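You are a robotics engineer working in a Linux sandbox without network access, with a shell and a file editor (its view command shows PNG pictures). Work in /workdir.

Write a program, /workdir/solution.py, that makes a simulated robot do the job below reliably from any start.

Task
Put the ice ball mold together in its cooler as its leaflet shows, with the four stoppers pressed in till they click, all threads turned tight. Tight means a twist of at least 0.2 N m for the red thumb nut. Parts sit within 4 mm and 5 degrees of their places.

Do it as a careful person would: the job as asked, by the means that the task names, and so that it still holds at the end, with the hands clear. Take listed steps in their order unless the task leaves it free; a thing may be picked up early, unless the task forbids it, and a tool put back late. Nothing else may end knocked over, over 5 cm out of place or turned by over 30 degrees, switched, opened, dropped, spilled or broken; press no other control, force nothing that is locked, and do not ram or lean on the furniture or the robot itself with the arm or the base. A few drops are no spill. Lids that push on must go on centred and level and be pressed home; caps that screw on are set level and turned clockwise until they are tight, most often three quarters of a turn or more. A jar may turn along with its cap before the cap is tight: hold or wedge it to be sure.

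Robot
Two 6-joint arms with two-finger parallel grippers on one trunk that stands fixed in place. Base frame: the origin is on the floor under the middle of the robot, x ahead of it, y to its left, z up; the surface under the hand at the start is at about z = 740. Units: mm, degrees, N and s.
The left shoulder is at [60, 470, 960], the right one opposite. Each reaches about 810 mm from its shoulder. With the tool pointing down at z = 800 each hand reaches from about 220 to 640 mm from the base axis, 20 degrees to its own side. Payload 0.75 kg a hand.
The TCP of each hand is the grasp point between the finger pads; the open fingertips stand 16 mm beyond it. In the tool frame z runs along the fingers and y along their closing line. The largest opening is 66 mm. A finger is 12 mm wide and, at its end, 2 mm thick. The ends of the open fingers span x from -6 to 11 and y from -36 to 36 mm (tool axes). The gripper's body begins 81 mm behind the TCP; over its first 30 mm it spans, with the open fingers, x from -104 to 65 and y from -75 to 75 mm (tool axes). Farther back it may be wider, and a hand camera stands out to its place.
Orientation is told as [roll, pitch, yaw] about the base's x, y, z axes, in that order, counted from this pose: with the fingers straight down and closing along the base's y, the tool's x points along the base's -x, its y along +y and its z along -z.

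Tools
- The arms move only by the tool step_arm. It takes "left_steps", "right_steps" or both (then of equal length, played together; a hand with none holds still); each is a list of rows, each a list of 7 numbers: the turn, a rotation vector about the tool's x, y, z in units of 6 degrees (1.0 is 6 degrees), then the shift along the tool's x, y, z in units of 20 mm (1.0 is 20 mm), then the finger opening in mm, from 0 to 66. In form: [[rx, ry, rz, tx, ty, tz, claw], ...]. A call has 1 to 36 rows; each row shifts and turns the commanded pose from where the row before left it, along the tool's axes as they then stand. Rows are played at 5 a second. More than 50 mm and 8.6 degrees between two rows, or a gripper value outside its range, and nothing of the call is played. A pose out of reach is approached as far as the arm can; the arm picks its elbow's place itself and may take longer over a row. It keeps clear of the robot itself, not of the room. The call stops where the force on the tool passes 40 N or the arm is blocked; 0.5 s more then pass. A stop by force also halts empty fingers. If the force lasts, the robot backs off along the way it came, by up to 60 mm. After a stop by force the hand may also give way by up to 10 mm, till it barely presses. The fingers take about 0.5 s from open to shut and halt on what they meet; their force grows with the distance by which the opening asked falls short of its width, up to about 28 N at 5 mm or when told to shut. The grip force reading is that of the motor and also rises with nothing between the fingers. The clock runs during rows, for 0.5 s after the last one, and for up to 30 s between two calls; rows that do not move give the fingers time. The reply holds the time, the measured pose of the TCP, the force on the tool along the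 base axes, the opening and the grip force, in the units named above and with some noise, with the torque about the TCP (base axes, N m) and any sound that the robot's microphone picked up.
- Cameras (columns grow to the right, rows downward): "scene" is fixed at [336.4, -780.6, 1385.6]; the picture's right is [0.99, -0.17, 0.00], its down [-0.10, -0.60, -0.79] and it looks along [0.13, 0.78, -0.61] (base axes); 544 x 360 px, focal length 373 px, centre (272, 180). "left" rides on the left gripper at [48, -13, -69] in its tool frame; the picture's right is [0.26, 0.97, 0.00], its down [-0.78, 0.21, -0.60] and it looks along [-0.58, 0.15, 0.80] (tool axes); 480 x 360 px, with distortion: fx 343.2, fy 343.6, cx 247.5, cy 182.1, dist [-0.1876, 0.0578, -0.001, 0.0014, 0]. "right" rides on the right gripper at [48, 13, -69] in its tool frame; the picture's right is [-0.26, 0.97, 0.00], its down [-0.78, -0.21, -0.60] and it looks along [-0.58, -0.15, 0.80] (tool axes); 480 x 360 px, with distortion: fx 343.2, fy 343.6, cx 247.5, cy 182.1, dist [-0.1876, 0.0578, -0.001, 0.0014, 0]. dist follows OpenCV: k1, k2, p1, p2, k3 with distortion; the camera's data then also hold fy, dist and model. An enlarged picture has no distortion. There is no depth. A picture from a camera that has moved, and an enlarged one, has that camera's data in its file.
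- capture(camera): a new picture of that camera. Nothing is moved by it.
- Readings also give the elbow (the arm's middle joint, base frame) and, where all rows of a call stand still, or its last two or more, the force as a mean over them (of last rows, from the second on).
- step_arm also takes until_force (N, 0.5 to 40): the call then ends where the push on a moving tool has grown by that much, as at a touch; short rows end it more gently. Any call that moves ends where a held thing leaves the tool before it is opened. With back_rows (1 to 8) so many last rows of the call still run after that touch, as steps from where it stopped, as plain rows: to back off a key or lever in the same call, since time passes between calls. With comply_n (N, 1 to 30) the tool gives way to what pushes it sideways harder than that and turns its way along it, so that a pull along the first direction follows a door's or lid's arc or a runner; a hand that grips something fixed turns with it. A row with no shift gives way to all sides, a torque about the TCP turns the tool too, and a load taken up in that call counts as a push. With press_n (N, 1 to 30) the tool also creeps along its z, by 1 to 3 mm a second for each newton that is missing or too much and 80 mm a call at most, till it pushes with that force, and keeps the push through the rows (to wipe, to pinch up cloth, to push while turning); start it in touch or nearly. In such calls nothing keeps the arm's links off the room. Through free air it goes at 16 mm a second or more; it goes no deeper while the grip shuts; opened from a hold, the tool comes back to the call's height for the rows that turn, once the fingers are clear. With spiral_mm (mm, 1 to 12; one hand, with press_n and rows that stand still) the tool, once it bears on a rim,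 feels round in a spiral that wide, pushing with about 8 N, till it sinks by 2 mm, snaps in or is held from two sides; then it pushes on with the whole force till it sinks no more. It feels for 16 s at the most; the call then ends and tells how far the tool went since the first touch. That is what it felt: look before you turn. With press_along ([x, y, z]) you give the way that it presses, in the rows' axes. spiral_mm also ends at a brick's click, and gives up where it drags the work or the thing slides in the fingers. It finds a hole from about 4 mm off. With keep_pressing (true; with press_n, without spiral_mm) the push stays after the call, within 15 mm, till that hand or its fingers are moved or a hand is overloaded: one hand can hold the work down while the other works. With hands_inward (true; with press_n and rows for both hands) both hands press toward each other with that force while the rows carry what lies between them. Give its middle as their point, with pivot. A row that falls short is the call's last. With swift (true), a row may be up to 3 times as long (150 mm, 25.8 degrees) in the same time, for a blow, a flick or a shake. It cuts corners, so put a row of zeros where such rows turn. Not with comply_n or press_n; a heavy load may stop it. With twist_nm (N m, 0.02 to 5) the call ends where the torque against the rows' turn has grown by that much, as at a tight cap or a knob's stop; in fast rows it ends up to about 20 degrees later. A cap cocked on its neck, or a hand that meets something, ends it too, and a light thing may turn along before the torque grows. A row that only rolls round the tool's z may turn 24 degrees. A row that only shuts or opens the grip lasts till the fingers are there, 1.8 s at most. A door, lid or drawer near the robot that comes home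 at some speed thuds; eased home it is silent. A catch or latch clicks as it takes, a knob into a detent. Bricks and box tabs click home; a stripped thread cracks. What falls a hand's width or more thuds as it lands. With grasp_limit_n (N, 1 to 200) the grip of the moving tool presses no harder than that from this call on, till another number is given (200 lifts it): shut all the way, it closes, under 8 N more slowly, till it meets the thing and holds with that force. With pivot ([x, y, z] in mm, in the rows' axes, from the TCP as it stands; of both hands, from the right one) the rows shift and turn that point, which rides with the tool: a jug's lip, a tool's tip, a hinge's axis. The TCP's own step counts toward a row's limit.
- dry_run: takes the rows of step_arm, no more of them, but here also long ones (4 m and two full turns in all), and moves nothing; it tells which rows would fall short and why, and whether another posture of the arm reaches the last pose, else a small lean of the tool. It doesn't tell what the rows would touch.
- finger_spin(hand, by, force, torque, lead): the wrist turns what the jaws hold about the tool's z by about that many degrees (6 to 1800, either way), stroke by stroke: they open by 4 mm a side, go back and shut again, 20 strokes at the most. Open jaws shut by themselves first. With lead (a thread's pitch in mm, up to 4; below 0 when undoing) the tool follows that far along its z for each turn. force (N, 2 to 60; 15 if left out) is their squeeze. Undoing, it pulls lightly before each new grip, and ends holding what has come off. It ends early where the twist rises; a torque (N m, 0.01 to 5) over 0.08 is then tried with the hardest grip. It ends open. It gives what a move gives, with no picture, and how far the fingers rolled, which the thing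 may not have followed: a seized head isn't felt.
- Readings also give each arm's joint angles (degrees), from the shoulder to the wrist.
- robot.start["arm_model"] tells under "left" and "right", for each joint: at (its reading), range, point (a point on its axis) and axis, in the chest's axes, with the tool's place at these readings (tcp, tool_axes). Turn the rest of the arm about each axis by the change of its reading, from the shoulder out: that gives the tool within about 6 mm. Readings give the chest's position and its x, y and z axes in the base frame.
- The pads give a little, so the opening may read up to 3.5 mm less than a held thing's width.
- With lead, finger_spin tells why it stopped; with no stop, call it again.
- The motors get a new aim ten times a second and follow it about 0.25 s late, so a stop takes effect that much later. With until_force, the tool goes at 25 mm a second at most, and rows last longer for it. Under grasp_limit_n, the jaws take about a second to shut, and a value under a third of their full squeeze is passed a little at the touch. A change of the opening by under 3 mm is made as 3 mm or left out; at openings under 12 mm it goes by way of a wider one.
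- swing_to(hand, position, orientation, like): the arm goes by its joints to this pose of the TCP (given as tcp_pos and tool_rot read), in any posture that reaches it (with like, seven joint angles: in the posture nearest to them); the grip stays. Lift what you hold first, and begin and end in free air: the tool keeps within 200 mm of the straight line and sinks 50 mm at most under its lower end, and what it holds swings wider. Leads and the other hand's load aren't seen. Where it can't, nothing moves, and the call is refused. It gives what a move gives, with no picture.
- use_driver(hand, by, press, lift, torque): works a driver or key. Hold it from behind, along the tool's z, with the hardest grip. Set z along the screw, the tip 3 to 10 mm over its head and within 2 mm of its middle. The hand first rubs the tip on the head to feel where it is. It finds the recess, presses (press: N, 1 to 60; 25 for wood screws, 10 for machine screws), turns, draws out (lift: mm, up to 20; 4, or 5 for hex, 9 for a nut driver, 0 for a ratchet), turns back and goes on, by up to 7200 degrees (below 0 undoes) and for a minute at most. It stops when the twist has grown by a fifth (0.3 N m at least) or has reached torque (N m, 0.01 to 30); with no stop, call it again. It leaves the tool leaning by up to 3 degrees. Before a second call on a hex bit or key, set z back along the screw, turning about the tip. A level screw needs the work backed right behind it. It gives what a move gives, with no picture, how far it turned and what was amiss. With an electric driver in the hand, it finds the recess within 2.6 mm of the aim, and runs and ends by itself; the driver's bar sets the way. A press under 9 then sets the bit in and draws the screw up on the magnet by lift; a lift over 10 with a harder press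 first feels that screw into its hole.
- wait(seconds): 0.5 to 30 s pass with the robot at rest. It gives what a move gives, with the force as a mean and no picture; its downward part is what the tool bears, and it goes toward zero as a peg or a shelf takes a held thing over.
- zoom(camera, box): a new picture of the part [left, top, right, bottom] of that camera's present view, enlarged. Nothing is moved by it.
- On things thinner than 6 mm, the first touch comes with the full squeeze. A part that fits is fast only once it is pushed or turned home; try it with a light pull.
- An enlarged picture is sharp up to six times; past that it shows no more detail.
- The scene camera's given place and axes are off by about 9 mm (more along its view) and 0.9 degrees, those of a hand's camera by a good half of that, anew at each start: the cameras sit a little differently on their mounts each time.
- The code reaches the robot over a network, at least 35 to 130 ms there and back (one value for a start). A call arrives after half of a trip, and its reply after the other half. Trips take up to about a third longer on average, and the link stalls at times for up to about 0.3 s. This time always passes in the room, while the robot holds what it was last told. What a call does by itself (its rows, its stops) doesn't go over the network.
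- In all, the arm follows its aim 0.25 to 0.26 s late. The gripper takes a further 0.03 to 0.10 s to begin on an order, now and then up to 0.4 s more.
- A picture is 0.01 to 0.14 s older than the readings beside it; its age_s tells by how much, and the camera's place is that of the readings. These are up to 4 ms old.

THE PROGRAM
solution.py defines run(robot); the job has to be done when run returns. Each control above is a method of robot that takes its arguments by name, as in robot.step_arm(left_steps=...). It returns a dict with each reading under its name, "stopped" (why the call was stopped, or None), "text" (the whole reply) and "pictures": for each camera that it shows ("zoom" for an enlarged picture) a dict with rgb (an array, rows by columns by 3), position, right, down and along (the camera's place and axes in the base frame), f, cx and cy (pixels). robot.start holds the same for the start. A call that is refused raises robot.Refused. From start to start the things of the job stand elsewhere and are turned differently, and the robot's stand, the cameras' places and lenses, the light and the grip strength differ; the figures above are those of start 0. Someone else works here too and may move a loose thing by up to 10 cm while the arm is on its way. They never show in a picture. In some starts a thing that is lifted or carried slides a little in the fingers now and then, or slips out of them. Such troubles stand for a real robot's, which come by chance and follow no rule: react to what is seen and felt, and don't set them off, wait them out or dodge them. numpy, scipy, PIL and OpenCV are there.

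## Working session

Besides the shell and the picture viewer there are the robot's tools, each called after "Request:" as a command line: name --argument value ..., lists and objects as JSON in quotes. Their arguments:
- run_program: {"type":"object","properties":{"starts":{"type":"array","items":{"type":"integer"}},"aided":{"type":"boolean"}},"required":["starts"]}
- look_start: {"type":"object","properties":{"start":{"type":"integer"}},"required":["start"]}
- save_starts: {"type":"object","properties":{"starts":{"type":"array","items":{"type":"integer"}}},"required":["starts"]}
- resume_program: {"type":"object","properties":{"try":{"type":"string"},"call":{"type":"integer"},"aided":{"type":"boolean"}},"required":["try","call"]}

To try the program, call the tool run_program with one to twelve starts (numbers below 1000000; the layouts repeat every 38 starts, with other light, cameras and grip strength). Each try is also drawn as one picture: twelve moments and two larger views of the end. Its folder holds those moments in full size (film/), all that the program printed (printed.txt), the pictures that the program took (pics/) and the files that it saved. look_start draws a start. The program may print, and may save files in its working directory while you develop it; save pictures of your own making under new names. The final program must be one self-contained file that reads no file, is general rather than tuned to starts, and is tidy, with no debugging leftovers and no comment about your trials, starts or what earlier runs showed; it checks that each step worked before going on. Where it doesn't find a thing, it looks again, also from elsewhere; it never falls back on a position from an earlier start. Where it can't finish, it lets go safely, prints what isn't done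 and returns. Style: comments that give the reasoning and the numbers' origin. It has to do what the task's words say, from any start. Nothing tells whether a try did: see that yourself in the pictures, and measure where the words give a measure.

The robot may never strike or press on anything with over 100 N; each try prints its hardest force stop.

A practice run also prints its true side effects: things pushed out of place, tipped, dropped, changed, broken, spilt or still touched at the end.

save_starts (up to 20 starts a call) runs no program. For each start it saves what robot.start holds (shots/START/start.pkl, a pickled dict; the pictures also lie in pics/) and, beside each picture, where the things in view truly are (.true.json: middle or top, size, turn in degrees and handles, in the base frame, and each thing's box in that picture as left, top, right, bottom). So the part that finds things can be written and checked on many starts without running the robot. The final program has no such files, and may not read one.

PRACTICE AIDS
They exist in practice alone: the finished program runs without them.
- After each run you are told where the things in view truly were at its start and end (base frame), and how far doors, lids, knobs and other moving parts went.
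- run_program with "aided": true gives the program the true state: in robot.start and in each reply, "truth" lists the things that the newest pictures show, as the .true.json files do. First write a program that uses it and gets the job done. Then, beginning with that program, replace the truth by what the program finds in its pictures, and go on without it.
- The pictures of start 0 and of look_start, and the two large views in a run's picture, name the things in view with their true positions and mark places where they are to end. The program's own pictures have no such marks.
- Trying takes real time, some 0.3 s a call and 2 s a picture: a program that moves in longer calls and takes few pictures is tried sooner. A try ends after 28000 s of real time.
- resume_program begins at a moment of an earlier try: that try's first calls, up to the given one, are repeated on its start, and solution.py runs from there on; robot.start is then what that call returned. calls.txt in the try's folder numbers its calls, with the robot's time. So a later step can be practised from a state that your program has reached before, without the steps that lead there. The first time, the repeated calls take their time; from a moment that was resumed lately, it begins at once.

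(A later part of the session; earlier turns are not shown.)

View /workdir/dev/v/sheet0.png

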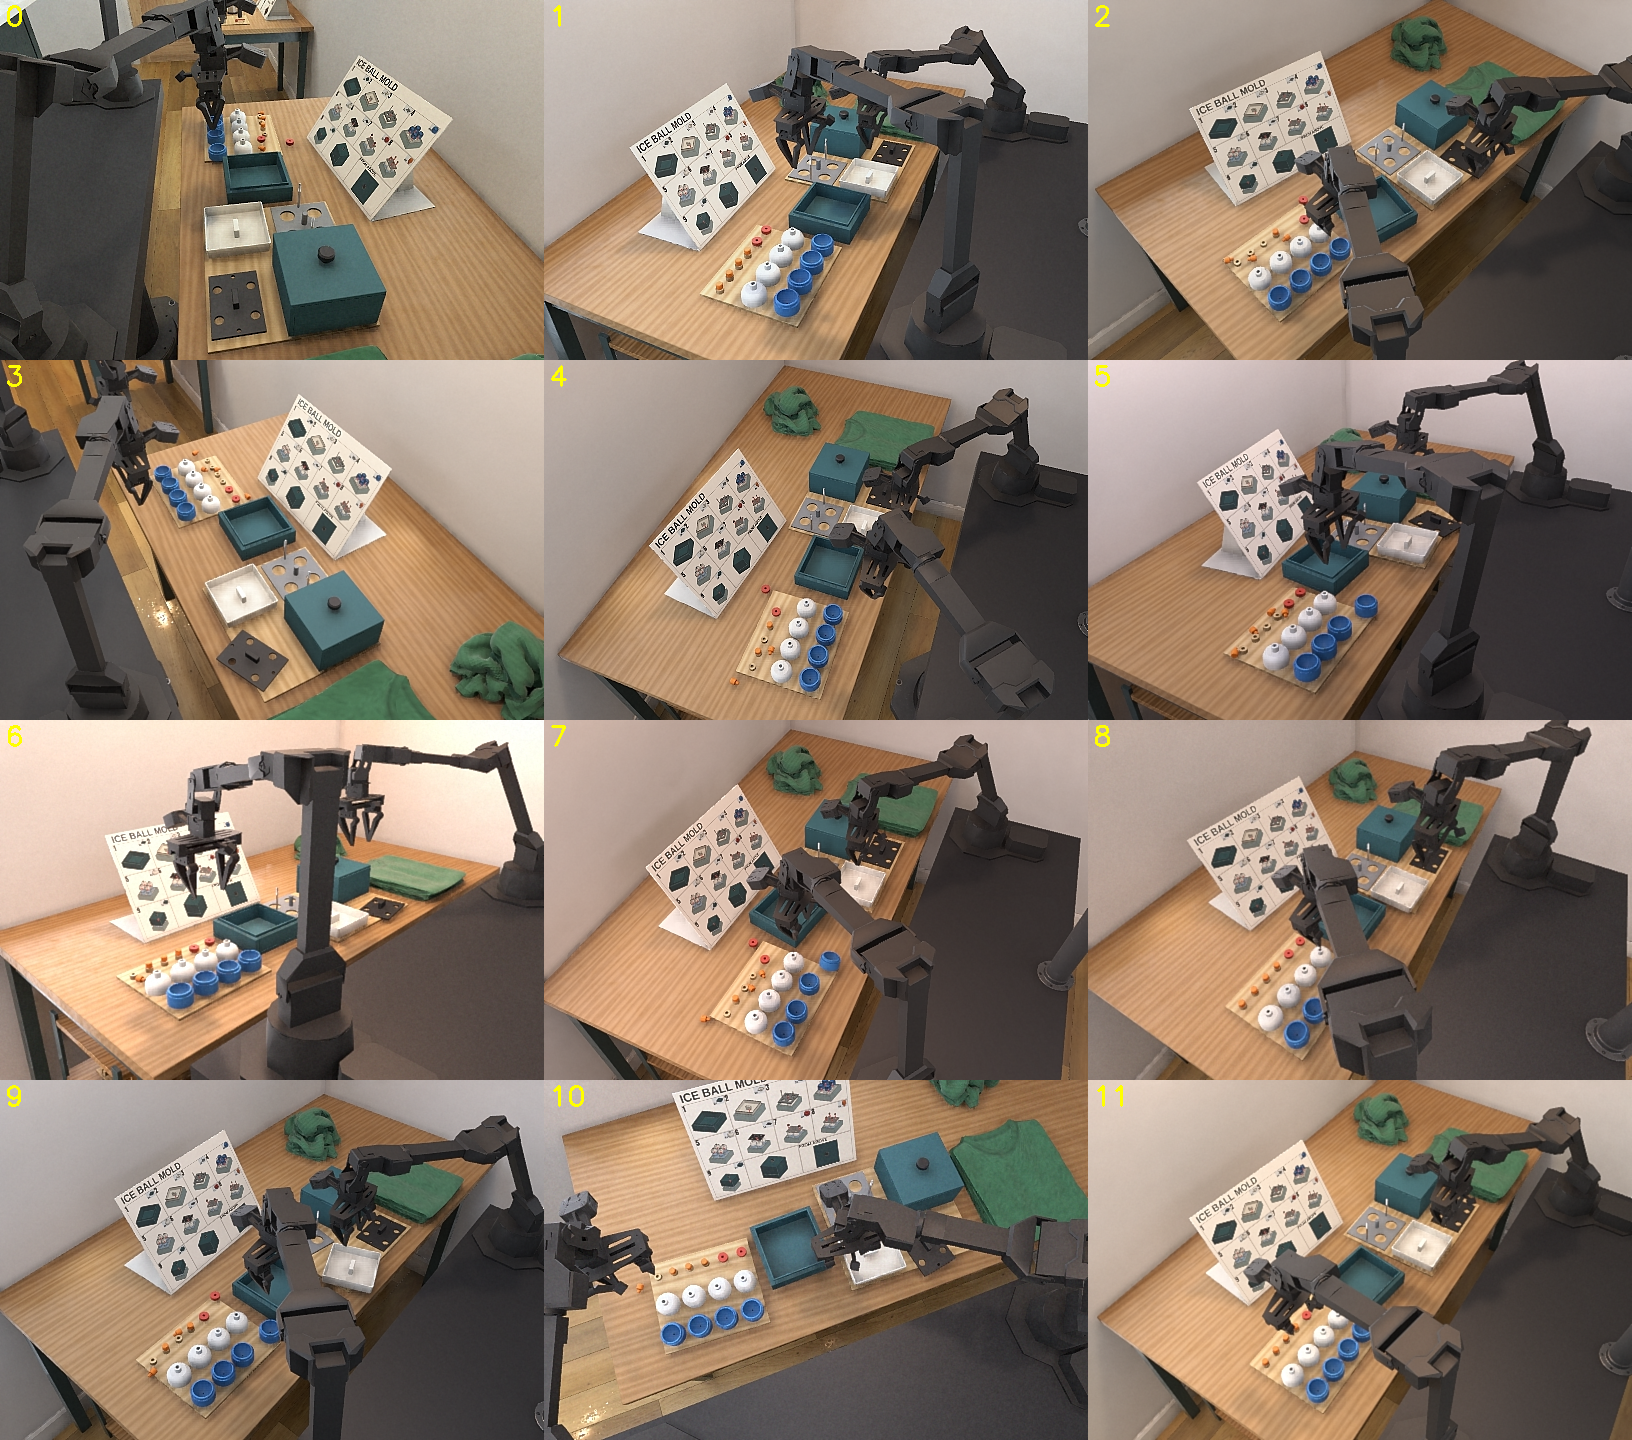

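```bash
cd /workdir && cat > solution.py <<'EOF'
import numpy as np, cv2
def run(robot):
    def z(name, cam, box):
        r = robot.zoom(camera=cam, box=box)
        p = r['pictures']['zoom']
        print(name, {k:(v if k!='rgb' else v.shape) for k,v in p.items()}, r['t'] if 't' in r else None, list(r.keys()))
        cv2.imwrite(name+'.png', p['rgb'][:,:,::-1])
    print(robot.start.get('truth'))
    print(dir(robot))
    z('l0','scene',[125,0,315,125])
    for i in range(3):
        for j in range(2):
            z(f'l{i}{j}','scene',[128+j*90,5+i*35,128+j*90+91,5+i*35+60])
    z('p0','scene',[85,155,185,225])
    z('p1','scene',[150,155,250,225])
    z('p2','scene',[100,200,230,280])
    z('p3','scene',[195,115,295,215])
EOF
```

```text
(no output)
```

Request:
run_program --starts '[10]' --aided true

```text
start 10: the program ran to its end; ended at 1 s after 11 calls; force stops 0; side effects: none; picture: runs/004_start10/film.png
truly, at the start (base frame, mm): mold cooler middle [468.0, 35.0, 768.0], turned -89.0 degrees; water pan middle [383.0, -156.0, 763.0], turned -91.0 degrees; mold carrier middle [547.0, -159.0, 789.0], turned -91.0 degrees; blue mold cup middle [356.0, 383.0, 766.0], turned -93.0 degrees; white mold dome middle [436.0, 378.0, 770.0], turned -93.0 degrees; blue mold cup middle [352.0, 316.0, 766.0], turned -93.0 degrees; white mold dome middle [432.0, 312.0, 770.0], turned -93.0 degrees; blue mold cup middle [349.0, 249.0, 766.0], turned -93.0 degrees; white mold dome middle [428.0, 245.0, 770.0], turned -93.0 degrees; blue mold cup middle [345.0, 182.0, 766.0], turned -93.0 degrees; white mold dome middle [425.0, 178.0, 770.0], turned -93.0 degrees; clamp plate middle [351.0, -303.0, 761.0], turned 10.0 degrees; cooler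 hood middle [531.0, -349.0, 808.0], turned -91.0 degrees; orange stopper middle [505.0, 440.0, 748.0], turned -119.0 degrees; orange stopper middle [514.0, 344.0, 761.0], turned -93.0 degrees; orange stopper middle [512.0, 302.0, 761.0], turned -93.0 degrees
truly, at the end (base frame, mm): mold cooler middle [468.0, 35.0, 768.0], turned -89.0 degrees; water pan middle [383.0, -156.0, 763.0], turned -91.0 degrees; mold carrier middle [547.0, -159.0, 789.0], turned -91.0 degrees; blue mold cup middle [356.0, 383.0, 766.0], turned -93.0 degrees; white mold dome middle [436.0, 378.0, 770.0], turned -93.0 degrees; blue mold cup middle [352.0, 316.0, 766.0], turned -93.0 degrees; white mold dome middle [432.0, 312.0, 770.0], turned -93.0 degrees; blue mold cup middle [349.0, 249.0, 766.0], turned -93.0 degrees; white mold dome middle [428.0, 245.0, 770.0], turned -93.0 degrees; blue mold cup middle [345.0, 182.0, 766.0], turned -93.0 degrees; white mold dome middle [425.0, 178.0, 770.0], turned -93.0 degrees; clamp plate middle [351.0, -303.0, 761.0], turned 10.0 degrees; cooler hood middle [531.0, -349.0, 808.0], turned -91.0 degrees; orange stopper middle [505.0, 440.0, 748.0], turned -119.0 degrees; orange stopper middle [514.0, 344.0, 761.0], turned -93.0 degrees; orange stopper middle [512.0, 302.0, 761.0], turned -93.0 degrees
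', 'pictures']
l11 {'position': array([ 126.9,  108.6, 1800.4]), 'right': array([-0.3283, -0.9446,  0.    ]), 'down': array([-0.9028,  0.3138, -0.2941]), 'along': array([ 0.2778, -0.0966, -0.9558]), 'f': 2443.5, 'cx': 322.8, 'cy': 837.6, 'age_s': 0.057, 'rgb': (360, 544, 3)} None ['stopped', 'text', '5.98 times; it has an f, cx and cy of its own', 'truth', 'pictures']
l20 {'position': array([ 126.9,  108.6, 1800.4]), 'right': array([-0.3283, -0.9446,  0.    ]), 'down': array([-0.9028,  0.3138, -0.2941]), 'along': array([ 0.2778, -0.0966, -0.9558]), 'f': 2443.5, 'cx': 860.8, 'cy': 628.4, 'age_s': 0.11, 'rgb': (360, 544, 3)} None ['stopped', 'text', '5.98 times; it has an f, cx and cy of its own', 'truth', 'pictures']
l21 {'position': array([ 126.9,  108.6, 1800.4]), 'right': array([-0.3283, -0.9446,  0.    ]), 'down': array([-0.9028,  0.3138, -0.2941]), 'along': array([ 0.2778, -0.0966, -0.9558]), 'f': 2443.5, 'cx': 322.8, 'cy': 628.4, 'age_s': 0.087, 'rgb': (360, 544, 3)} None ['stopped', 'text', '5.98 times; it has an f, cx and cy of its own', 'truth', 'pictures']
p0 {'position': array([ 126.9,  108.6, 1800.4]), 'right': array([-0.3283, -0.9446,  0.    ]), 'down': array([-0.9028,  0.3138, -0.2941]), 'along': array([ 0.2778, -0.0966, -0.9558]), 'f': 2102.2, 'cx': 976.6, 'cy': 128.6, 'age_s': 0.12, 'rgb': (360, 544, 3)} None ['stopped', 'text', '5.14 times; it has an f, cx and cy of its own', 'truth', 'pictures']
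p1 {'position': array([ 126.9,  108.6, 1800.4]), 'right': array([-0.3283, -0.9446,  0.    ]), 'down': array([-0.9028,  0.3138, -0.2941]), 'along': array([ 0.2778, -0.0966, -0.9558]), 'f': 2102.2, 'cx': 642.3, 'cy': 128.6, 'age_s': 0.086, 'rgb': (360, 544, 3)} None ['stopped', 'text', '5.14 times; it has an f, cx and cy of its own', 'truth', 'pictures']
p2 {'position': array([ 126.9,  108.6, 1800.4]), 'right': array([-0.3283, -0.9446,  0.    ]), 'down': array([-0.9028,  0.3138, -0.2941]), 'along': array([ 0.2778, -0.0966, -0.9558]), 'f': 1710.5, 'cx': 719.8, 'cy': -71.1, 'age_s': 0.12, 'rgb': (360, 544, 3)} None ['stopped', 'text', '4.18 times; it has an f, cx and cy of its own', 'truth', 'pictures']
p3 {'position': array([ 126.9,  108.6, 1800.4]), 'right': array([-0.3283, -0.9446,  0.    ]), 'down': array([-0.9028,  0.3138, -0.2941]), 'along': array([ 0.2778, -0.0966, -0.9558]), 'f': 1471.5, 'cx': 369.2, 'cy': 234.0, 'age_s': 0.096, 'rgb': (360, 544, 3)} None ['stopped', 'text', '3.60 times; it has an f, cx and cy of its own', 'truth', 'pictures']
```

```bash
cd /workdir && ls runs/004_start10 runs/004_start10/pics; cat runs/004_start10/calls.txt; head -c 4500 runs/004_start10/printed.txt | tail -c 1800; cat runs/004_start10/pics/000_scene.json; cd runs/004_start10; python3 -c "
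import cv2,numpy as np
cv2.imwrite('/workdir/dev/v/a.png',np.vstack([np.hstack([cv2.imread(f'l{i}{j}.png') for j in range(2)]) for i in range(3)]))
cv2.imwrite('/workdir/dev/v/b.png',np.vstack([np.hstack([cv2.imread(f'p{i*2+j}.png') for j in range(2)]) for i in range(2)]))
"
```

```text
runs/004_start10:
calls.txt
film
film.png
l0.png
l00.png
l01.png
l10.png
l11.png
l20.png
l21.png
p0.png
p1.png
p2.png
p3.png
pics
printed.txt
solution.py

runs/004_start10/pics:
000_left.json
000_left.png
000_right.json
000_right.png
000_scene.json
000_scene.png
001_zoom.json
001_zoom.png
002_zoom.json
002_zoom.png
003_zoom.json
003_zoom.png
004_zoom.json
004_zoom.png
005_zoom.json
005_zoom.png
006_zoom.json
006_zoom.png
007_zoom.json
007_zoom.png
008_zoom.json
008_zoom.png
009_zoom.json
009_zoom.png
010_zoom.json
010_zoom.png
011_zoom.json
011_zoom.png
1 0.1 s zoom
2 0.2 s zoom
3 0.3 s zoom
4 0.4 s zoom
5 0.5 s zoom
6 0.6 s zoom
7 0.8 s zoom
8 0.8 s zoom
9 0.9 s zoom
10 1.1 s zoom
11 1.2 s zoom
c_attributes__', '__str__', '__subclasshook__', '__weakref__', '_answer', '_n', 'start']
l0 {'position': array([ 126.9,  108.6, 1800.4]), 'right': array([-0.3283, -0.9446,  0.    ]), 'down': array([-0.9028,  0.3138, -0.2941]), 'along': array([ 0.2778, -0.0966, -0.9558]), 'f': 1170.3, 'cx': 420.9, 'cy': 515.4, 'age_s': 0.104, 'rgb': (360, 544, 3)} None ['stopped', 'text', '2.86 times; it has an f, cx and cy of its own', 'truth', 'pictures']
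l00 {'position': array([ 126.9,  108.6, 1800.4]), 'right': array([-0.3283, -0.9446,  0.    ]), 'down': array([-0.9028,  0.3138, -0.2941]), 'along': array([ 0.2778, -0.0966, -0.9558]), 'f': 2443.5, 'cx': 860.8, 'cy': 1046.8, 'age_s': 0.08, 'rgb': (360, 544, 3)} None ['stopped', 'text', '5.98 times; it has an f, cx and cy of its own', 'truth', 'pictures']
l01 {'position': array([ 126.9,  108.6, 1800.4]), 'right': array([-0.3283, -0.9446,  0.    ]), 'down': array([-0.9028,  0.3138, -0.2941]), 'along': array([ 0.2778, -0.0966, -0.9558]), 'f': 2443.5, 'cx': 322.8, 'cy': 1046.8, 'age_s': 0.057, 'rgb': (360, 544, 3)} None ['stopped', 'text', '5.98 times; it has an f, cx and cy of its own', 'truth', 'pictures']
l10 {'position': array([ 126.9,  108.6, 1800.4]), 'right': array([-0.3283, -0.9446,  0.    ]), 'down': array([-0.9028,  0.3138, -0.2941]), 'along': array([ 0.2778, -0.0966, -0.9558]), 'f': 2443.5, 'cx': 860.8, 'cy': 837.6, 'age_s': 0.09, 'rgb': (360, 544, 3)} None ['stopped', 'text', '5.98 times; it has an f, cx and cy of its own', 'truth', 'pictures']
l11 {'position': array([ 126.9,  108.6, 1800.4]), 'right': array([-0.3283, -0.9446,  0.    ]), 'down': array([-0.9028,  0.3138, -0.2941]), 'along': array([ 0.2778, -0.0966, -0.9558]), 'f': 2443.5, 'cx': 322.8, 'cy': 837.6, 'age_s': 0.057, 'rgb': (360, 544, 3)} None ['stopped', 'text', '5{"position": [126.9, 108.6, 1800.4], "right": [-0.3283, -0.9446, 0.0], "down": [-0.9028, 0.3138, -0.2941], "along": [0.2778, -0.0966, -0.9558], "f": 408.8, "cx": 272.0, "cy": 180.0, "age_s": 0.071}
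```

View /workdir/dev/v/a.png

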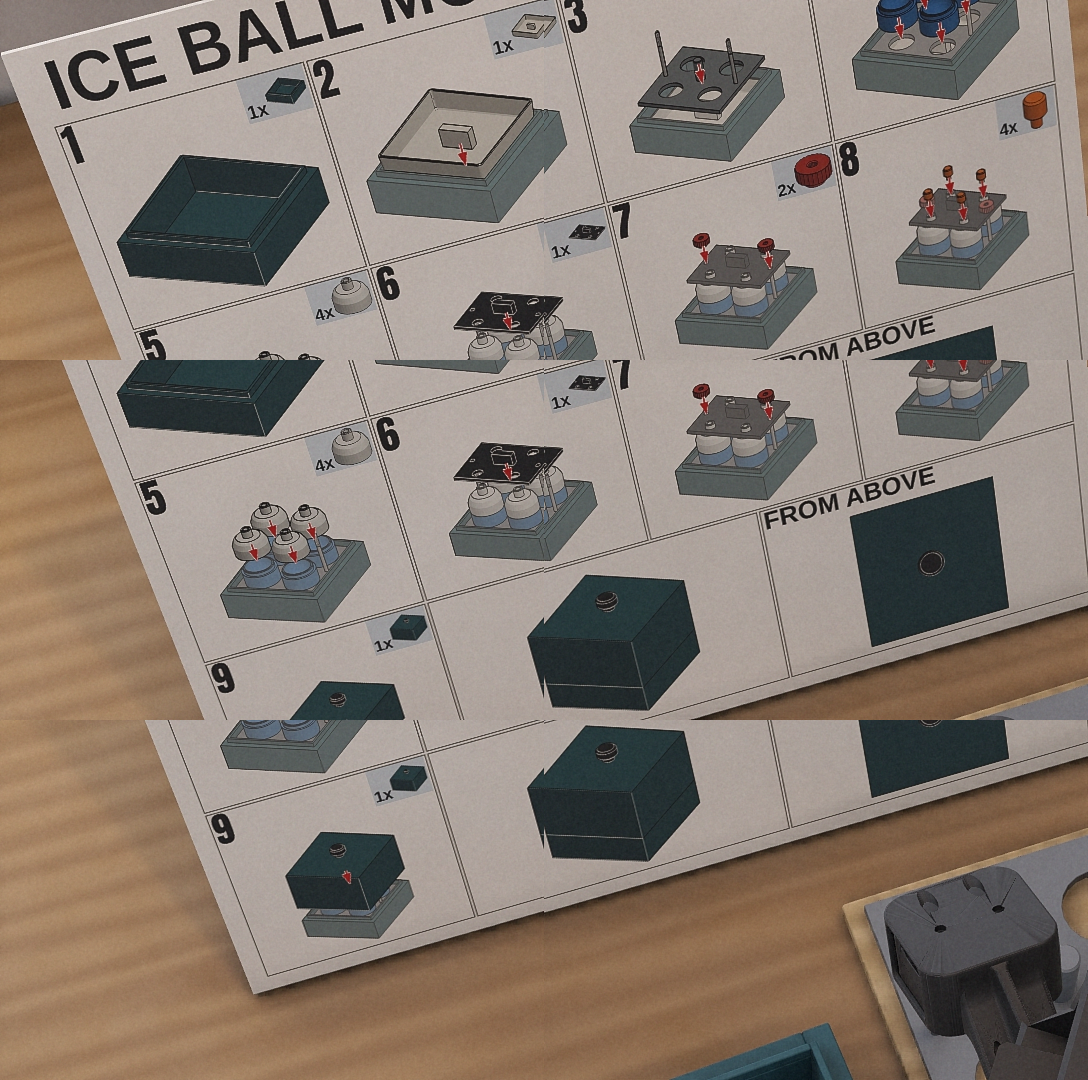

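View /workdir/dev/v/b.png

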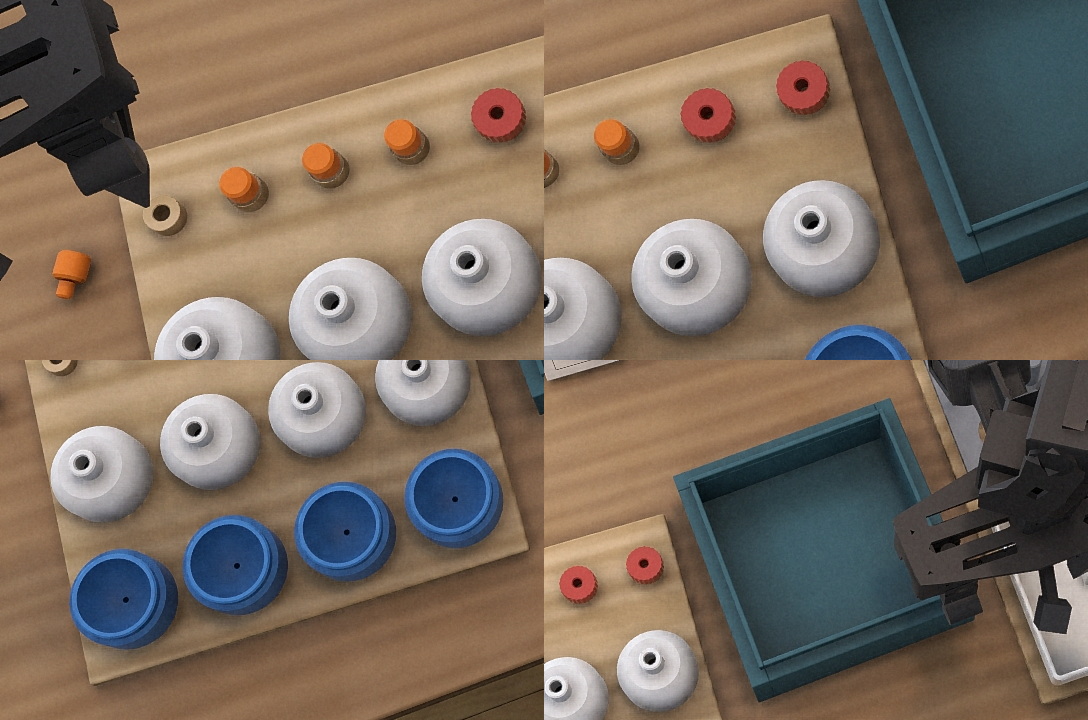

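```bash
cd /workdir && python3 -c "
import cv2,numpy as np
ims=[cv2.imread(f'shots/{s}/pics/000_{c}.png') for c in ('left','right') for s in (1,2,3,6,13,31)]
cv2.imwrite('/workdir/dev/v/a.png',np.vstack([np.hstack(ims[i:i+3]) for i in range(0,12,3)]))
import pickle
for s in range(0,40,3):
    d=pickle.load(open(f'shots/{s}/start.pkl','rb'))
    print(s, d['left_tcp_pos'], d['right_tcp_pos'], d['chest position'], [ (p['f'],p['cx'],p['cy']) for p in d['pictures'].values()], d['pictures']['left']['dist'][:2])
    for h in ('left','right'):
        m=d['arm_model'][h]; R=np.array(m['tool_axes']).T; p=d['pictures'][h]
        print('    ',h, np.round(R.T@(p['position']-np.array(d[h+'_tcp_pos'])),1), np.round(R.T@p['right'],3), np.round(R.T@p['along'],3), m['point'][1])
"
```

```text
0 [363.0, 206.8, 1053.2] [342.1, -82.7, 1021.1] [-0.2, 0.1, 960.0] [(372.6, 272.0, 180.0), (343.2, 247.5, 182.1), (343.2, 247.5, 182.1)] [-0.1876  0.0578]
     left [ 48.7 -12.5 -70.1] [ 0.257  0.966 -0.   ] [-0.577  0.153  0.802] [60.0, 470.0, 0.0]
     right [ 48.2  12.3 -70. ] [-0.256  0.967 -0.001] [-0.577 -0.152  0.802] [60.0, -470.0, 0.0]
3 [310.9, 167.2, 1063.2] [259.5, -126.5, 1086.6] [-0.2, -0.0, 960.1] [(494.5, 272.0, 180.0), (343.2, 247.5, 182.1), (343.2, 247.5, 182.1)] [-0.1876  0.0578]
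     left [ 48.5 -12.6 -70.1] [ 0.257  0.966 -0.001] [-0.577  0.155  0.802] [60.0, 470.0, 0.0]
     right [ 48.1  12.3 -70.1] [-0.255  0.967 -0.001] [-0.578 -0.151  0.802] [60.0, -470.0, 0.0]
6 [391.6, 379.7, 1002.9] [346.2, -64.7, 1020.8] [0.1, -0.0, 960.1] [(494.5, 272.0, 180.0), (343.2, 247.5, 182.1), (343.2, 247.5, 182.1)] [-0.1876  0.0578]
     left [ 48.5 -12.4 -70. ] [ 0.256  0.967 -0.001] [-0.576  0.153  0.803] [60.0, 470.0, 0.0]
     right [ 48.3  12.2 -69.8] [-0.256  0.967 -0.   ] [-0.576 -0.152  0.803] [60.0, -470.0, 0.0]
9 [365.9, 200.3, 1030.5] [348.1, -53.4, 991.5] [0.1, 0.1, 959.9] [(494.5, 272.0, 180.0), (343.2, 247.5, 182.1), (343.2, 247.5, 182.1)] [-0.1876  0.0578]
     left [ 48.6 -12.2 -70.3] [ 0.255  0.967 -0.   ] [-0.576  0.152  0.803] [60.0, 470.0, 0.0]
     right [ 48.5  12.2 -70. ] [-0.257  0.966  0.   ] [-0.576 -0.153  0.803] [60.0, -470.0, 0.0]
12 [365.9, 364.6, 1078.2] [287.6, -14.2, 1047.1] [0.0, -0.1, 960.0] [(494.5, 272.0, 180.0), (343.2, 247.5, 182.1), (343.2, 247.5, 182.1)] [-0.1876  0.0578]
     left [ 48.5 -12.5 -70.2] [0.255 0.967 0.002] [-0.577  0.151  0.803] [60.0, 470.0, 0.0]
     right [ 48.1  12.1 -69.8] [-0.257  0.966  0.002] [-0.577 -0.155  0.802] [60.0, -470.0, 0.0]
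15 [320.8, 149.0, 1022.2] [311.5, -166.0, 1042.3] [-0.1, -0.2, 960.1] [(331.2, 272.0, 180.0), (343.2, 247.5, 182.1), (343.2, 247.5, 182.1)] [-0.1876  0.0578]
     left [ 48.7 -12.5 -70. ] [ 0.257  0.967 -0.002] [-0.576  0.154  0.803] [60.0, 470.0, 0.0]
     right [ 48.2  12.3 -70. ] [-0.256  0.967 -0.001] [-0.576 -0.152  0.803] [60.0, -470.0, 0.0]
18 [335.4, 370.6, 1087.8] [287.2, 20.7, 962.7] [-0.1, 0.0, 960.1] [(494.5, 272.0, 180.0), (343.2, 247.5, 182.1), (343.2, 247.5, 182.1)] [-0.1876  0.0578]
     left [ 48.5 -12.1 -70. ] [0.256 0.967 0.001] [-0.577  0.152  0.802] [60.0, 470.0, 0.0]
     right [ 47.9  12.4 -69.8] [-0.256  0.967  0.   ] [-0.578 -0.153  0.802] [60.0, -470.0, 0.0]
21 [360.4, 210.5, 998.2] [339.5, -94.0, 1011.0] [0.2, 0.1, 959.9] [(330.0, 272.0, 180.0), (343.2, 247.5, 182.1), (343.2, 247.5, 182.1)] [-0.1876  0.0578]
     left [ 48.2 -12.5 -70.1] [0.257 0.966 0.001] [-0.577  0.153  0.803] [60.0, 470.0, 0.0]
     right [ 50.1  13.  -68.5] [-0.255  0.967  0.001] [-0.577 -0.153  0.802] [60.0, -470.0, 0.0]
24 [385.2, 397.0, 998.3] [351.4, -16.3, 995.2] [-0.1, 0.1, 959.9] [(338.4, 272.0, 180.0), (343.2, 247.5, 182.1), (343.2, 247.5, 182.1)] [-0.1876  0.0578]
     left [ 48.2 -12.2 -69.9] [0.257 0.966 0.001] [-0.576  0.153  0.803] [60.0, 470.0, 0.0]
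     right [ 48.2  12.  -70.2] [-0.255  0.967  0.001] [-0.576 -0.153  0.803] [60.0, -470.0, 0.0]
27 [358.6, 289.2, 1004.7] [344.3, -72.7, 992.6] [0.2, -0.1, 960.0] [(494.5, 272.0, 180.0), (343.2, 247.5, 182.1), (343.2, 247.5, 182.1)] [-0.1876  0.0578]
     left [ 48.5 -12.6 -70. ] [0.254 0.967 0.001] [-0.577  0.151  0.803] [60.0, 470.0, 0.0]
     right [ 48.4  12.1 -70.2] [-0.258  0.966  0.001] [-0.576 -0.154  0.803] [60.0, -470.0, 0.0]
30 [379.0, 371.6, 1029.4] [345.1, -69.2, 998.4] [-0.2, -0.1, 960.0] [(352.1, 272.0, 180.0), (343.2, 247.5, 182.1), (343.2, 247.5, 182.1)] [-0.1876  0.0578]
     left [ 48.7 -12.3 -69.9] [0.256 0.967 0.   ] [-0.576  0.153  0.803] [60.0, 470.0, 0.0]
     right [ 48.4  12.3 -70.1] [-0.256  0.967  0.   ] [-0.577 -0.153  0.803] [60.0, -470.0, 0.0]
33 [329.0, 127.2, 1010.4] [332.2, -117.3, 992.4] [0.0, -0.1, 960.1] [(375.0, 272.0, 180.0), (343.2, 247.5, 182.1), (343.2, 247.5, 182.1)] [-0.1876  0.0578]
     left [ 48.4 -12.4 -70. ] [ 0.255  0.967 -0.001] [-0.578  0.153  0.802] [60.0, 470.0, 0.0]
     right [ 48.4  12.2 -69.9] [-0.257  0.966 -0.001] [-0.577 -0.153  0.802] [60.0, -470.0, 0.0]
36 [422.4, 227.0, 984.8] [326.0, -133.6, 989.8] [0.1, 0.2, 959.9] [(486.5, 272.0, 180.0), (343.2, 247.5, 182.1), (343.2, 247.5, 182.1)] [-0.1876  0.0578]
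     left [ 48.6 -12.3 -70.2] [0.258 0.966 0.001] [-0.576  0.153  0.803] [60.0, 470.0, 0.0]
     right [ 48.2  12.3 -70.3] [-0.255  0.967  0.001] [-0.577 -0.153  0.803] [60.0, -470.0, 0.0]
39 [376.1, 397.6, 1017.5] [347.1, -54.3, 961.8] [-0.1, -0.1, 959.9] [(335.3, 272.0, 180.0), (343.2, 247.5, 182.1), (343.2, 247.5, 182.1)] [-0.1876  0.0578]
     left [ 48.6 -12.6 -69.9] [ 0.258  0.966 -0.   ] [-0.577  0.154  0.802] [60.0, 470.0, 0.0]
     right [ 48.2  12.5 -70.1] [-0.254  0.967 -0.001] [-0.577 -0.151  0.802] [60.0, -470.0, 0.0]
```

View /workdir/dev/v/a.png

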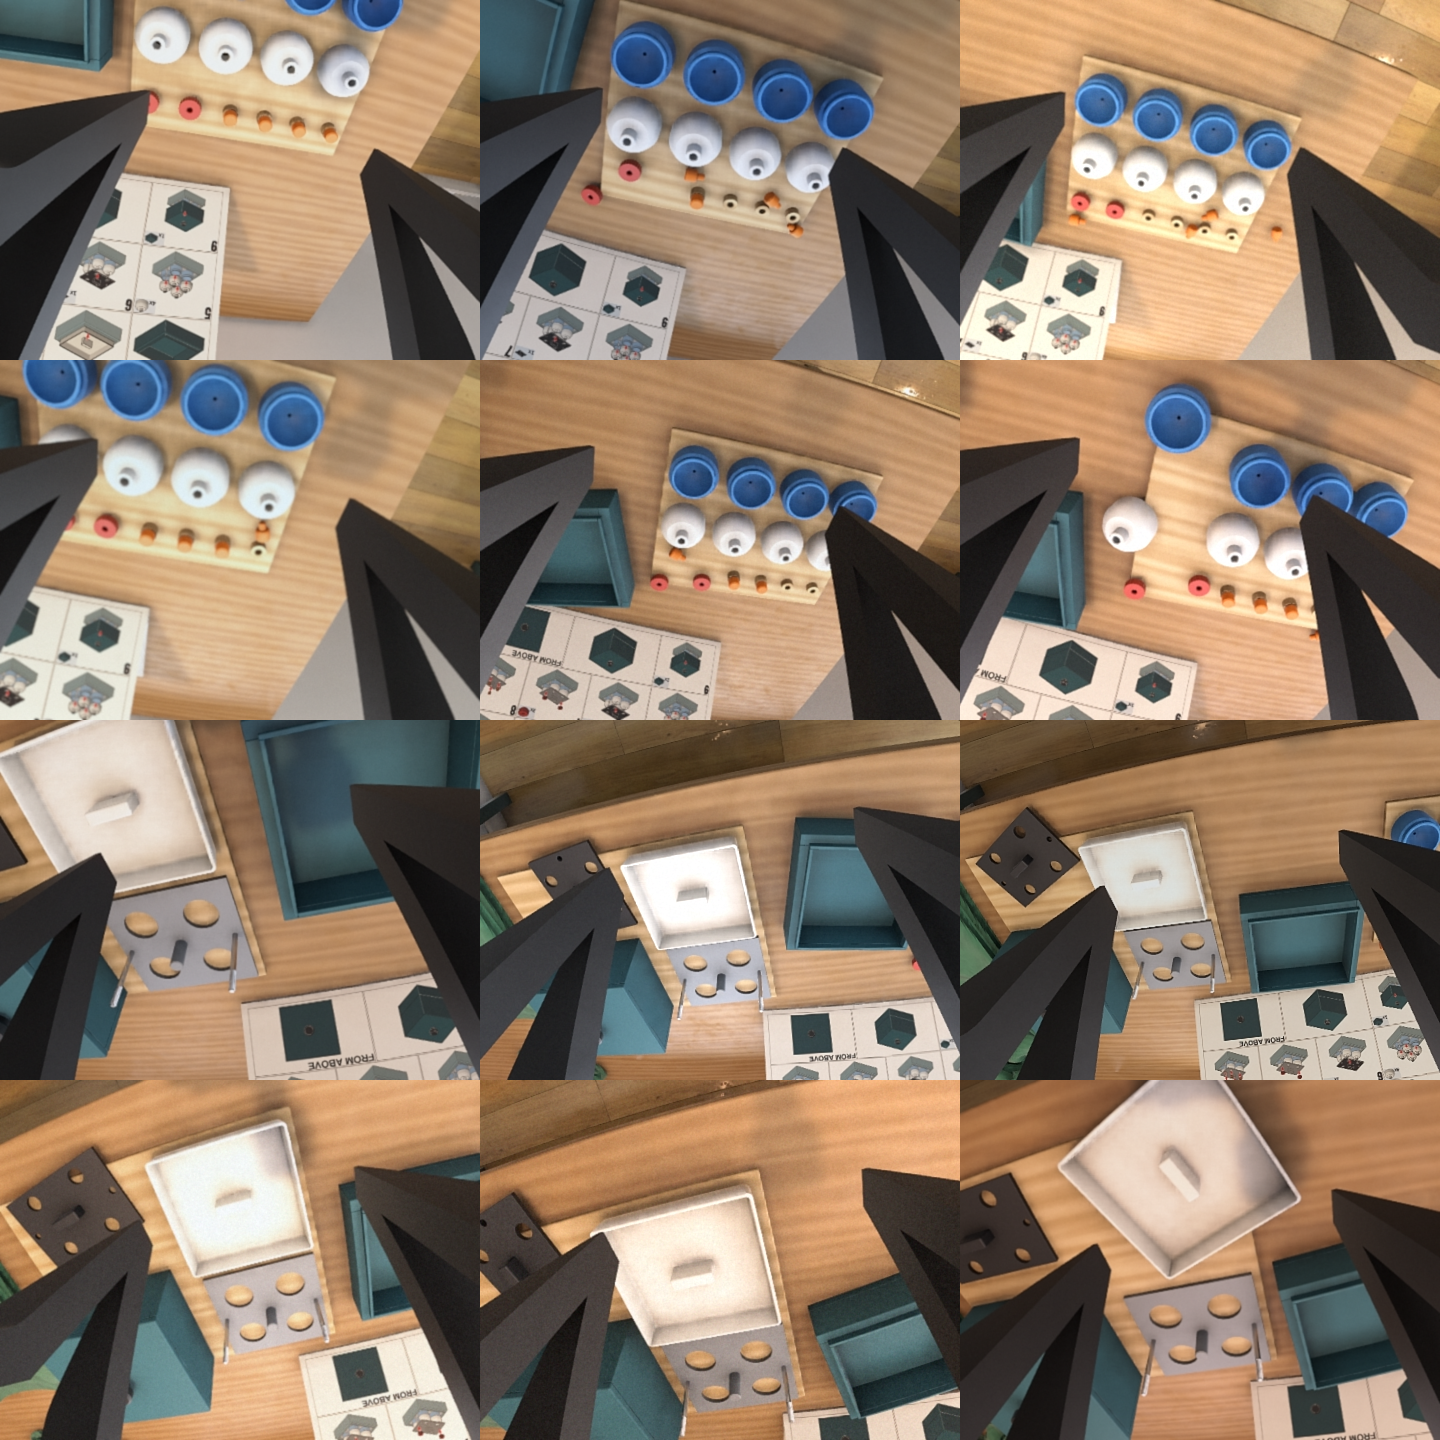

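```bash
cd /workdir && cat > dev/base0.py <<'EOF'
import numpy as np, cv2, pickle, time
from scipy.spatial.transform import Rotation as Rot
DOWN = np.diag([-1., 1., -1.])
def rpy2R(r): return Rot.from_euler('xyz', r, degrees=True).as_matrix() @ DOWN
def R2rpy(R): return Rot.from_matrix(R @ DOWN).as_euler('xyz', degrees=True)
def rv(v): return Rot.from_rotvec(v, degrees=True).as_matrix()
def pose(r, h): return np.array(r[h+'_tcp_pos']), rpy2R(r[h+'_tool_rot'])
SH = {'left': np.array([60,470,960.]), 'right': np.array([60,-470,960.])}
def toolR(h, p, tilt, roll):
    az = np.degrees(np.arctan2(p[1]-SH[h][1], p[0]-SH[h][0]))
    return rv([0,0,az]) @ rv([0,-tilt,0]) @ rv([0,0,roll]) @ DOWN
def rows(p0,R0,p1,R1,gap,step=30,turn=7):
    w = Rot.from_matrix(R0.T@R1).as_rotvec(degrees=True)
    n = max(1,int(np.ceil(max(np.linalg.norm(p1-p0)/step, np.linalg.norm(w)/turn))))
    out=[]
    for i in range(n):
        R = R0@rv(w*i/n)
        out.append([*(w/n/6), *(R.T@(p1-p0)/n/20), gap])
    return [[float(x) for x in r] for r in out]
EOF
cat dev/base0.py > solution.py; cat >> solution.py <<'EOF'
def run(robot):
    np.set_printoptions(precision=2, suppress=True, linewidth=200)
    h='left'
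    def show(tag,r):
        print(tag, r['t'], r[h+'_tcp_pos'], r[h+'_tool_rot'], r[h+'_ft_force'], r[h+'_ft_torque'], r[h+'_joint angles'], r[h+'_finger_gap'], r['stopped'], list(r['pictures']))
    r=robot.start; show('start',r)
    Z=[0,0,0,0,0,0,66]
    t0=time.time()
    r=robot.step_arm(left_steps=[Z]); show('zero',r); print(r['text'], time.time()-t0)
    r=robot.step_arm(left_steps=[Z]); show('zero',r)
    for d in (1,-1):
      for i in range(8):
        r=robot.step_arm(left_steps=[[0,0,0,0,d*0.05,0,66]]); show(f'y{d}',r)
    for d in (1,-1):
      for i in range(8):
        r=robot.step_arm(left_steps=[[0,0,0,0,0,d*0.1,66]]); show(f'z{d}',r)
    for d in (1,-1):
      for i in range(8):
        r=robot.step_arm(left_steps=[[0,0,0,d*0.1,0,0,66]]); show(f'x{d}',r)
    for i in range(2):
        r=robot.step_arm(left_steps=[[0,0,0,0,0,1,66]]*4); show('z+80',r)
        r=robot.wait(seconds=1); show('wait',r)
        r=robot.step_arm(left_steps=[[0,0,0,0,0,-1,66]]*4); show('z-80',r)
        r=robot.wait(seconds=1); show('wait',r)
    print(r['text'])
    r=robot.step_arm(left_steps=[[0,0,1,1,0,0,66]]*3); show('turn+shift',r)
    for p,tilt,roll in [((450,300,950),0,0),((550,200,900),30,0),((550,200,900),30,170),((600,200,900),45,170)]:
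        p=np.array(p,float); o=R2rpy(toolR(h,p,tilt,roll))
        try:
            t0=time.time()
            r=robot.swing_to(hand=h,position=list(p),orientation=list(o)); print(p,o,time.time()-t0); show('swing',r)
            r=robot.step_arm(left_steps=[Z]*3); show('zero',r)
            t0=time.time()
            c=robot.capture(camera='scene'); c=robot.capture(camera='left'); print(time.time()-t0, list(c.keys()))
        except robot.Refused as e: print('refused',e)
    print(r['text'])
    print(robot.dry_run(left_steps=[[0,0,0,-5,0,5,66],[0,0,0,-5,0,5,66]])['text'])
EOF
```

```text
(no output)
```

Request:
run_program --starts '[1]'

```text
start 1: the program ran to its end; ended at 70 s after 76 calls; force stops 0; side effects: none; picture: runs/005_start1/film.png
truly, at the start (base frame, mm): mold cooler middle [427.0, 87.0, 768.0], turned -89.0 degrees; water pan middle [386.0, -117.0, 763.0], turned -89.0 degrees; mold carrier middle [550.0, -114.0, 789.0], turned -89.0 degrees; blue mold cup middle [388.0, 430.0, 766.0], turned -89.0 degrees; white mold dome middle [468.0, 431.0, 770.0], turned -89.0 degrees; blue mold cup middle [389.0, 363.0, 766.0], turned -89.0 degrees; white mold dome middle [469.0, 364.0, 770.0], turned -89.0 degrees; blue mold cup middle [390.0, 296.0, 766.0], turned -89.0 degrees; white mold dome middle [470.0, 297.0, 770.0], turned -89.0 degrees; blue mold cup middle [392.0, 229.0, 766.0], turned -89.0 degrees; white mold dome middle [472.0, 230.0, 770.0], turned -89.0 degrees; clamp plate middle [369.0, -307.0, 761.0], turned -89.0 degrees; cooler hood middle [541.0, -304.0, 808.0], turned -89.0 degrees; orange stopper middle [548.0, 444.0, 761.0], turned -89.0 degrees; orange stopper middle [549.0, 402.0, 761.0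], turned -89.0 degrees; orange stopper middle [549.0, 360.0, 761.0], turned -89.0 degrees
truly, at the end (base frame, mm): mold cooler middle [427.0, 87.0, 768.0], turned -89.0 degrees; water pan middle [386.0, -117.0, 763.0], turned -89.0 degrees; mold carrier middle [550.0, -114.0, 789.0], turned -89.0 degrees; blue mold cup middle [388.0, 430.0, 766.0], turned -89.0 degrees; white mold dome middle [468.0, 431.0, 770.0], turned -89.0 degrees; blue mold cup middle [389.0, 363.0, 766.0], turned -89.0 degrees; white mold dome middle [469.0, 364.0, 770.0], turned -89.0 degrees; blue mold cup middle [390.0, 296.0, 766.0], turned -89.0 degrees; white mold dome middle [470.0, 297.0, 770.0], turned -89.0 degrees; blue mold cup middle [392.0, 229.0, 766.0], turned -89.0 degrees; white mold dome middle [472.0, 230.0, 770.0], turned -89.0 degrees; clamp plate middle [369.0, -307.0, 761.0], turned -89.0 degrees; cooler hood middle [541.0, -304.0, 808.0], turned -89.0 degrees; orange stopper middle [548.0, 444.0, 761.0], turned -89.0 degrees; orange stopper middle [549.0, 402.0, 761.0], turned -89.0 degrees; orange stopper middle [549.0, 360.0, 761.0], turned -89.0 degrees
-23.2] [-9.0, 3.5, -0.3] [0.1, 0.18, 0.02] [23.5, 15.6, 0.0, 91.6, 0.0, 74.1, 0.3] 65.9 None []
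zero 58.7 [445.9, 302.1, 944.3] [0.0, 1.2, -23.3] [-9.4, 4.8, -0.1] [0.01, 0.25, 0.05] [23.5, 15.7, 0.0, 91.5, 0.0, 74.1, 0.1] 65.9 None []
0.7943723201751709 ['stopped', 'text', 'taken', 'pictures']
[550. 200. 900.] [  0.   -30.   -28.86] 0.9654667377471924
swing 60.6 [545.3, 203.8, 890.8] [0.0, -28.5, -28.8] [-8.2, 5.3, 0.3] [0.02, 0.26, 0.0] [28.7, 27.1, 0.0, 89.4, 0.0, 35.0, -0.1] 65.9 None []
zero 61.8 [545.4, 203.8, 890.7] [0.0, -28.6, -28.8] [-9.1, 4.7, 1.4] [0.09, 0.23, 0.01] [28.7, 27.1, 0.0, 89.4, 0.0, 35.0, -0.1] 65.9 None []
0.6870932579040527 ['stopped', 'text', 'taken', 'pictures']
[550. 200. 900.] [ -5.73  29.5  139.64] 1.6705515384674072
swing 65.1 [546.8, 202.8, 891.2] [-5.4, 28.4, 139.8] [-2.6, 2.4, 1.2] [0.04, 0.27, 0.02] [28.7, 27.2, 0.0, 89.2, 0.2, 34.8, 169.6] 65.9 None []
zero 66.3 [547.1, 202.8, 891.4] [-5.5, 28.4, 139.7] [-1.9, 0.5, 2.3] [0.06, 0.24, 0.01] [28.7, 27.2, 0.0, 89.2, 0.2, 34.7, 169.7] 65.9 None []
0.7208828926086426 ['stopped', 'text', 'taken', 'pictures']
[600. 200. 900.] [ -9.85  44.14 139.43] 0.7108383178710938
swing 67.9 [597.8, 200.6, 895.0] [-9.5, 43.2, 139.3] [0.0, -1.7, 4.2] [0.13, 0.15, -0.03] [26.5, 30.4, 0.0, 89.7, 1.1, 15.9, 168.7] 65.9 None []
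zero 69.2 [597.9, 200.5, 894.6] [-9.5, 43.2, 139.4] [-0.4, 0.2, 3.5] [0.13, 0.16, -0.02] [26.5, 30.4, 0.0, 89.7, 1.1, 15.8, 168.6] 65.9 None []
0.7034575939178467 ['stopped', 'text', 'taken', 'pictures']
t: 69.2
left_tcp_pos: [597.9, 200.5, 894.6]
left_tool_rot: [-9.5, 43.2, 139.4]
left_ft_force: [-0.4, 0.2, 3.5]
left_mean force: [-1.09, -0.35, 4.12]
left_ft_torque: [0.13, 0.16, -0.02]
left_finger_gap: 65.9
left_grasp_force: 0.1
left_joint angles: [26.5, 30.4, 0.0, 89.7, 1.1, 15.8, 168.6]
left_elbow: [242.0, 379.1, 1189.1]
right_tcp_pos: [351.6, -0.8, 961.4]
right_tool_rot: [-0.8, 0.6, 0.3]
right_ft_force: [-2.3, -3.9, -1.6]
right_mean force: [-2.66, -4.09, -1.88]
right_ft_torque: [0.08, -0.19, -0.04]
right_finger_gap: 65.9
right_grasp_force: 0.1
right_joint angles: [58.1, 46.4, 0.0, 36.5, 0.1, 98.2, 57.8]
right_elbow: [196.9, -250.9, 1124.1]
left joints allow a turn about the tool's z of: [340.0, 0.0]
chest position: [0.1, 0.0, 959.9]
chest axes: [[1.0, 0.0, 0.0], [0.0, 1.0, 0.0], [0.0, 0.0, 1.0]]
left hand would fall short: row 1, 2 (row 1: the arm can't take that pose from this posture; short by 30.0 mm and 0.0 degrees; another posture of the arm reaches the last pose)
```

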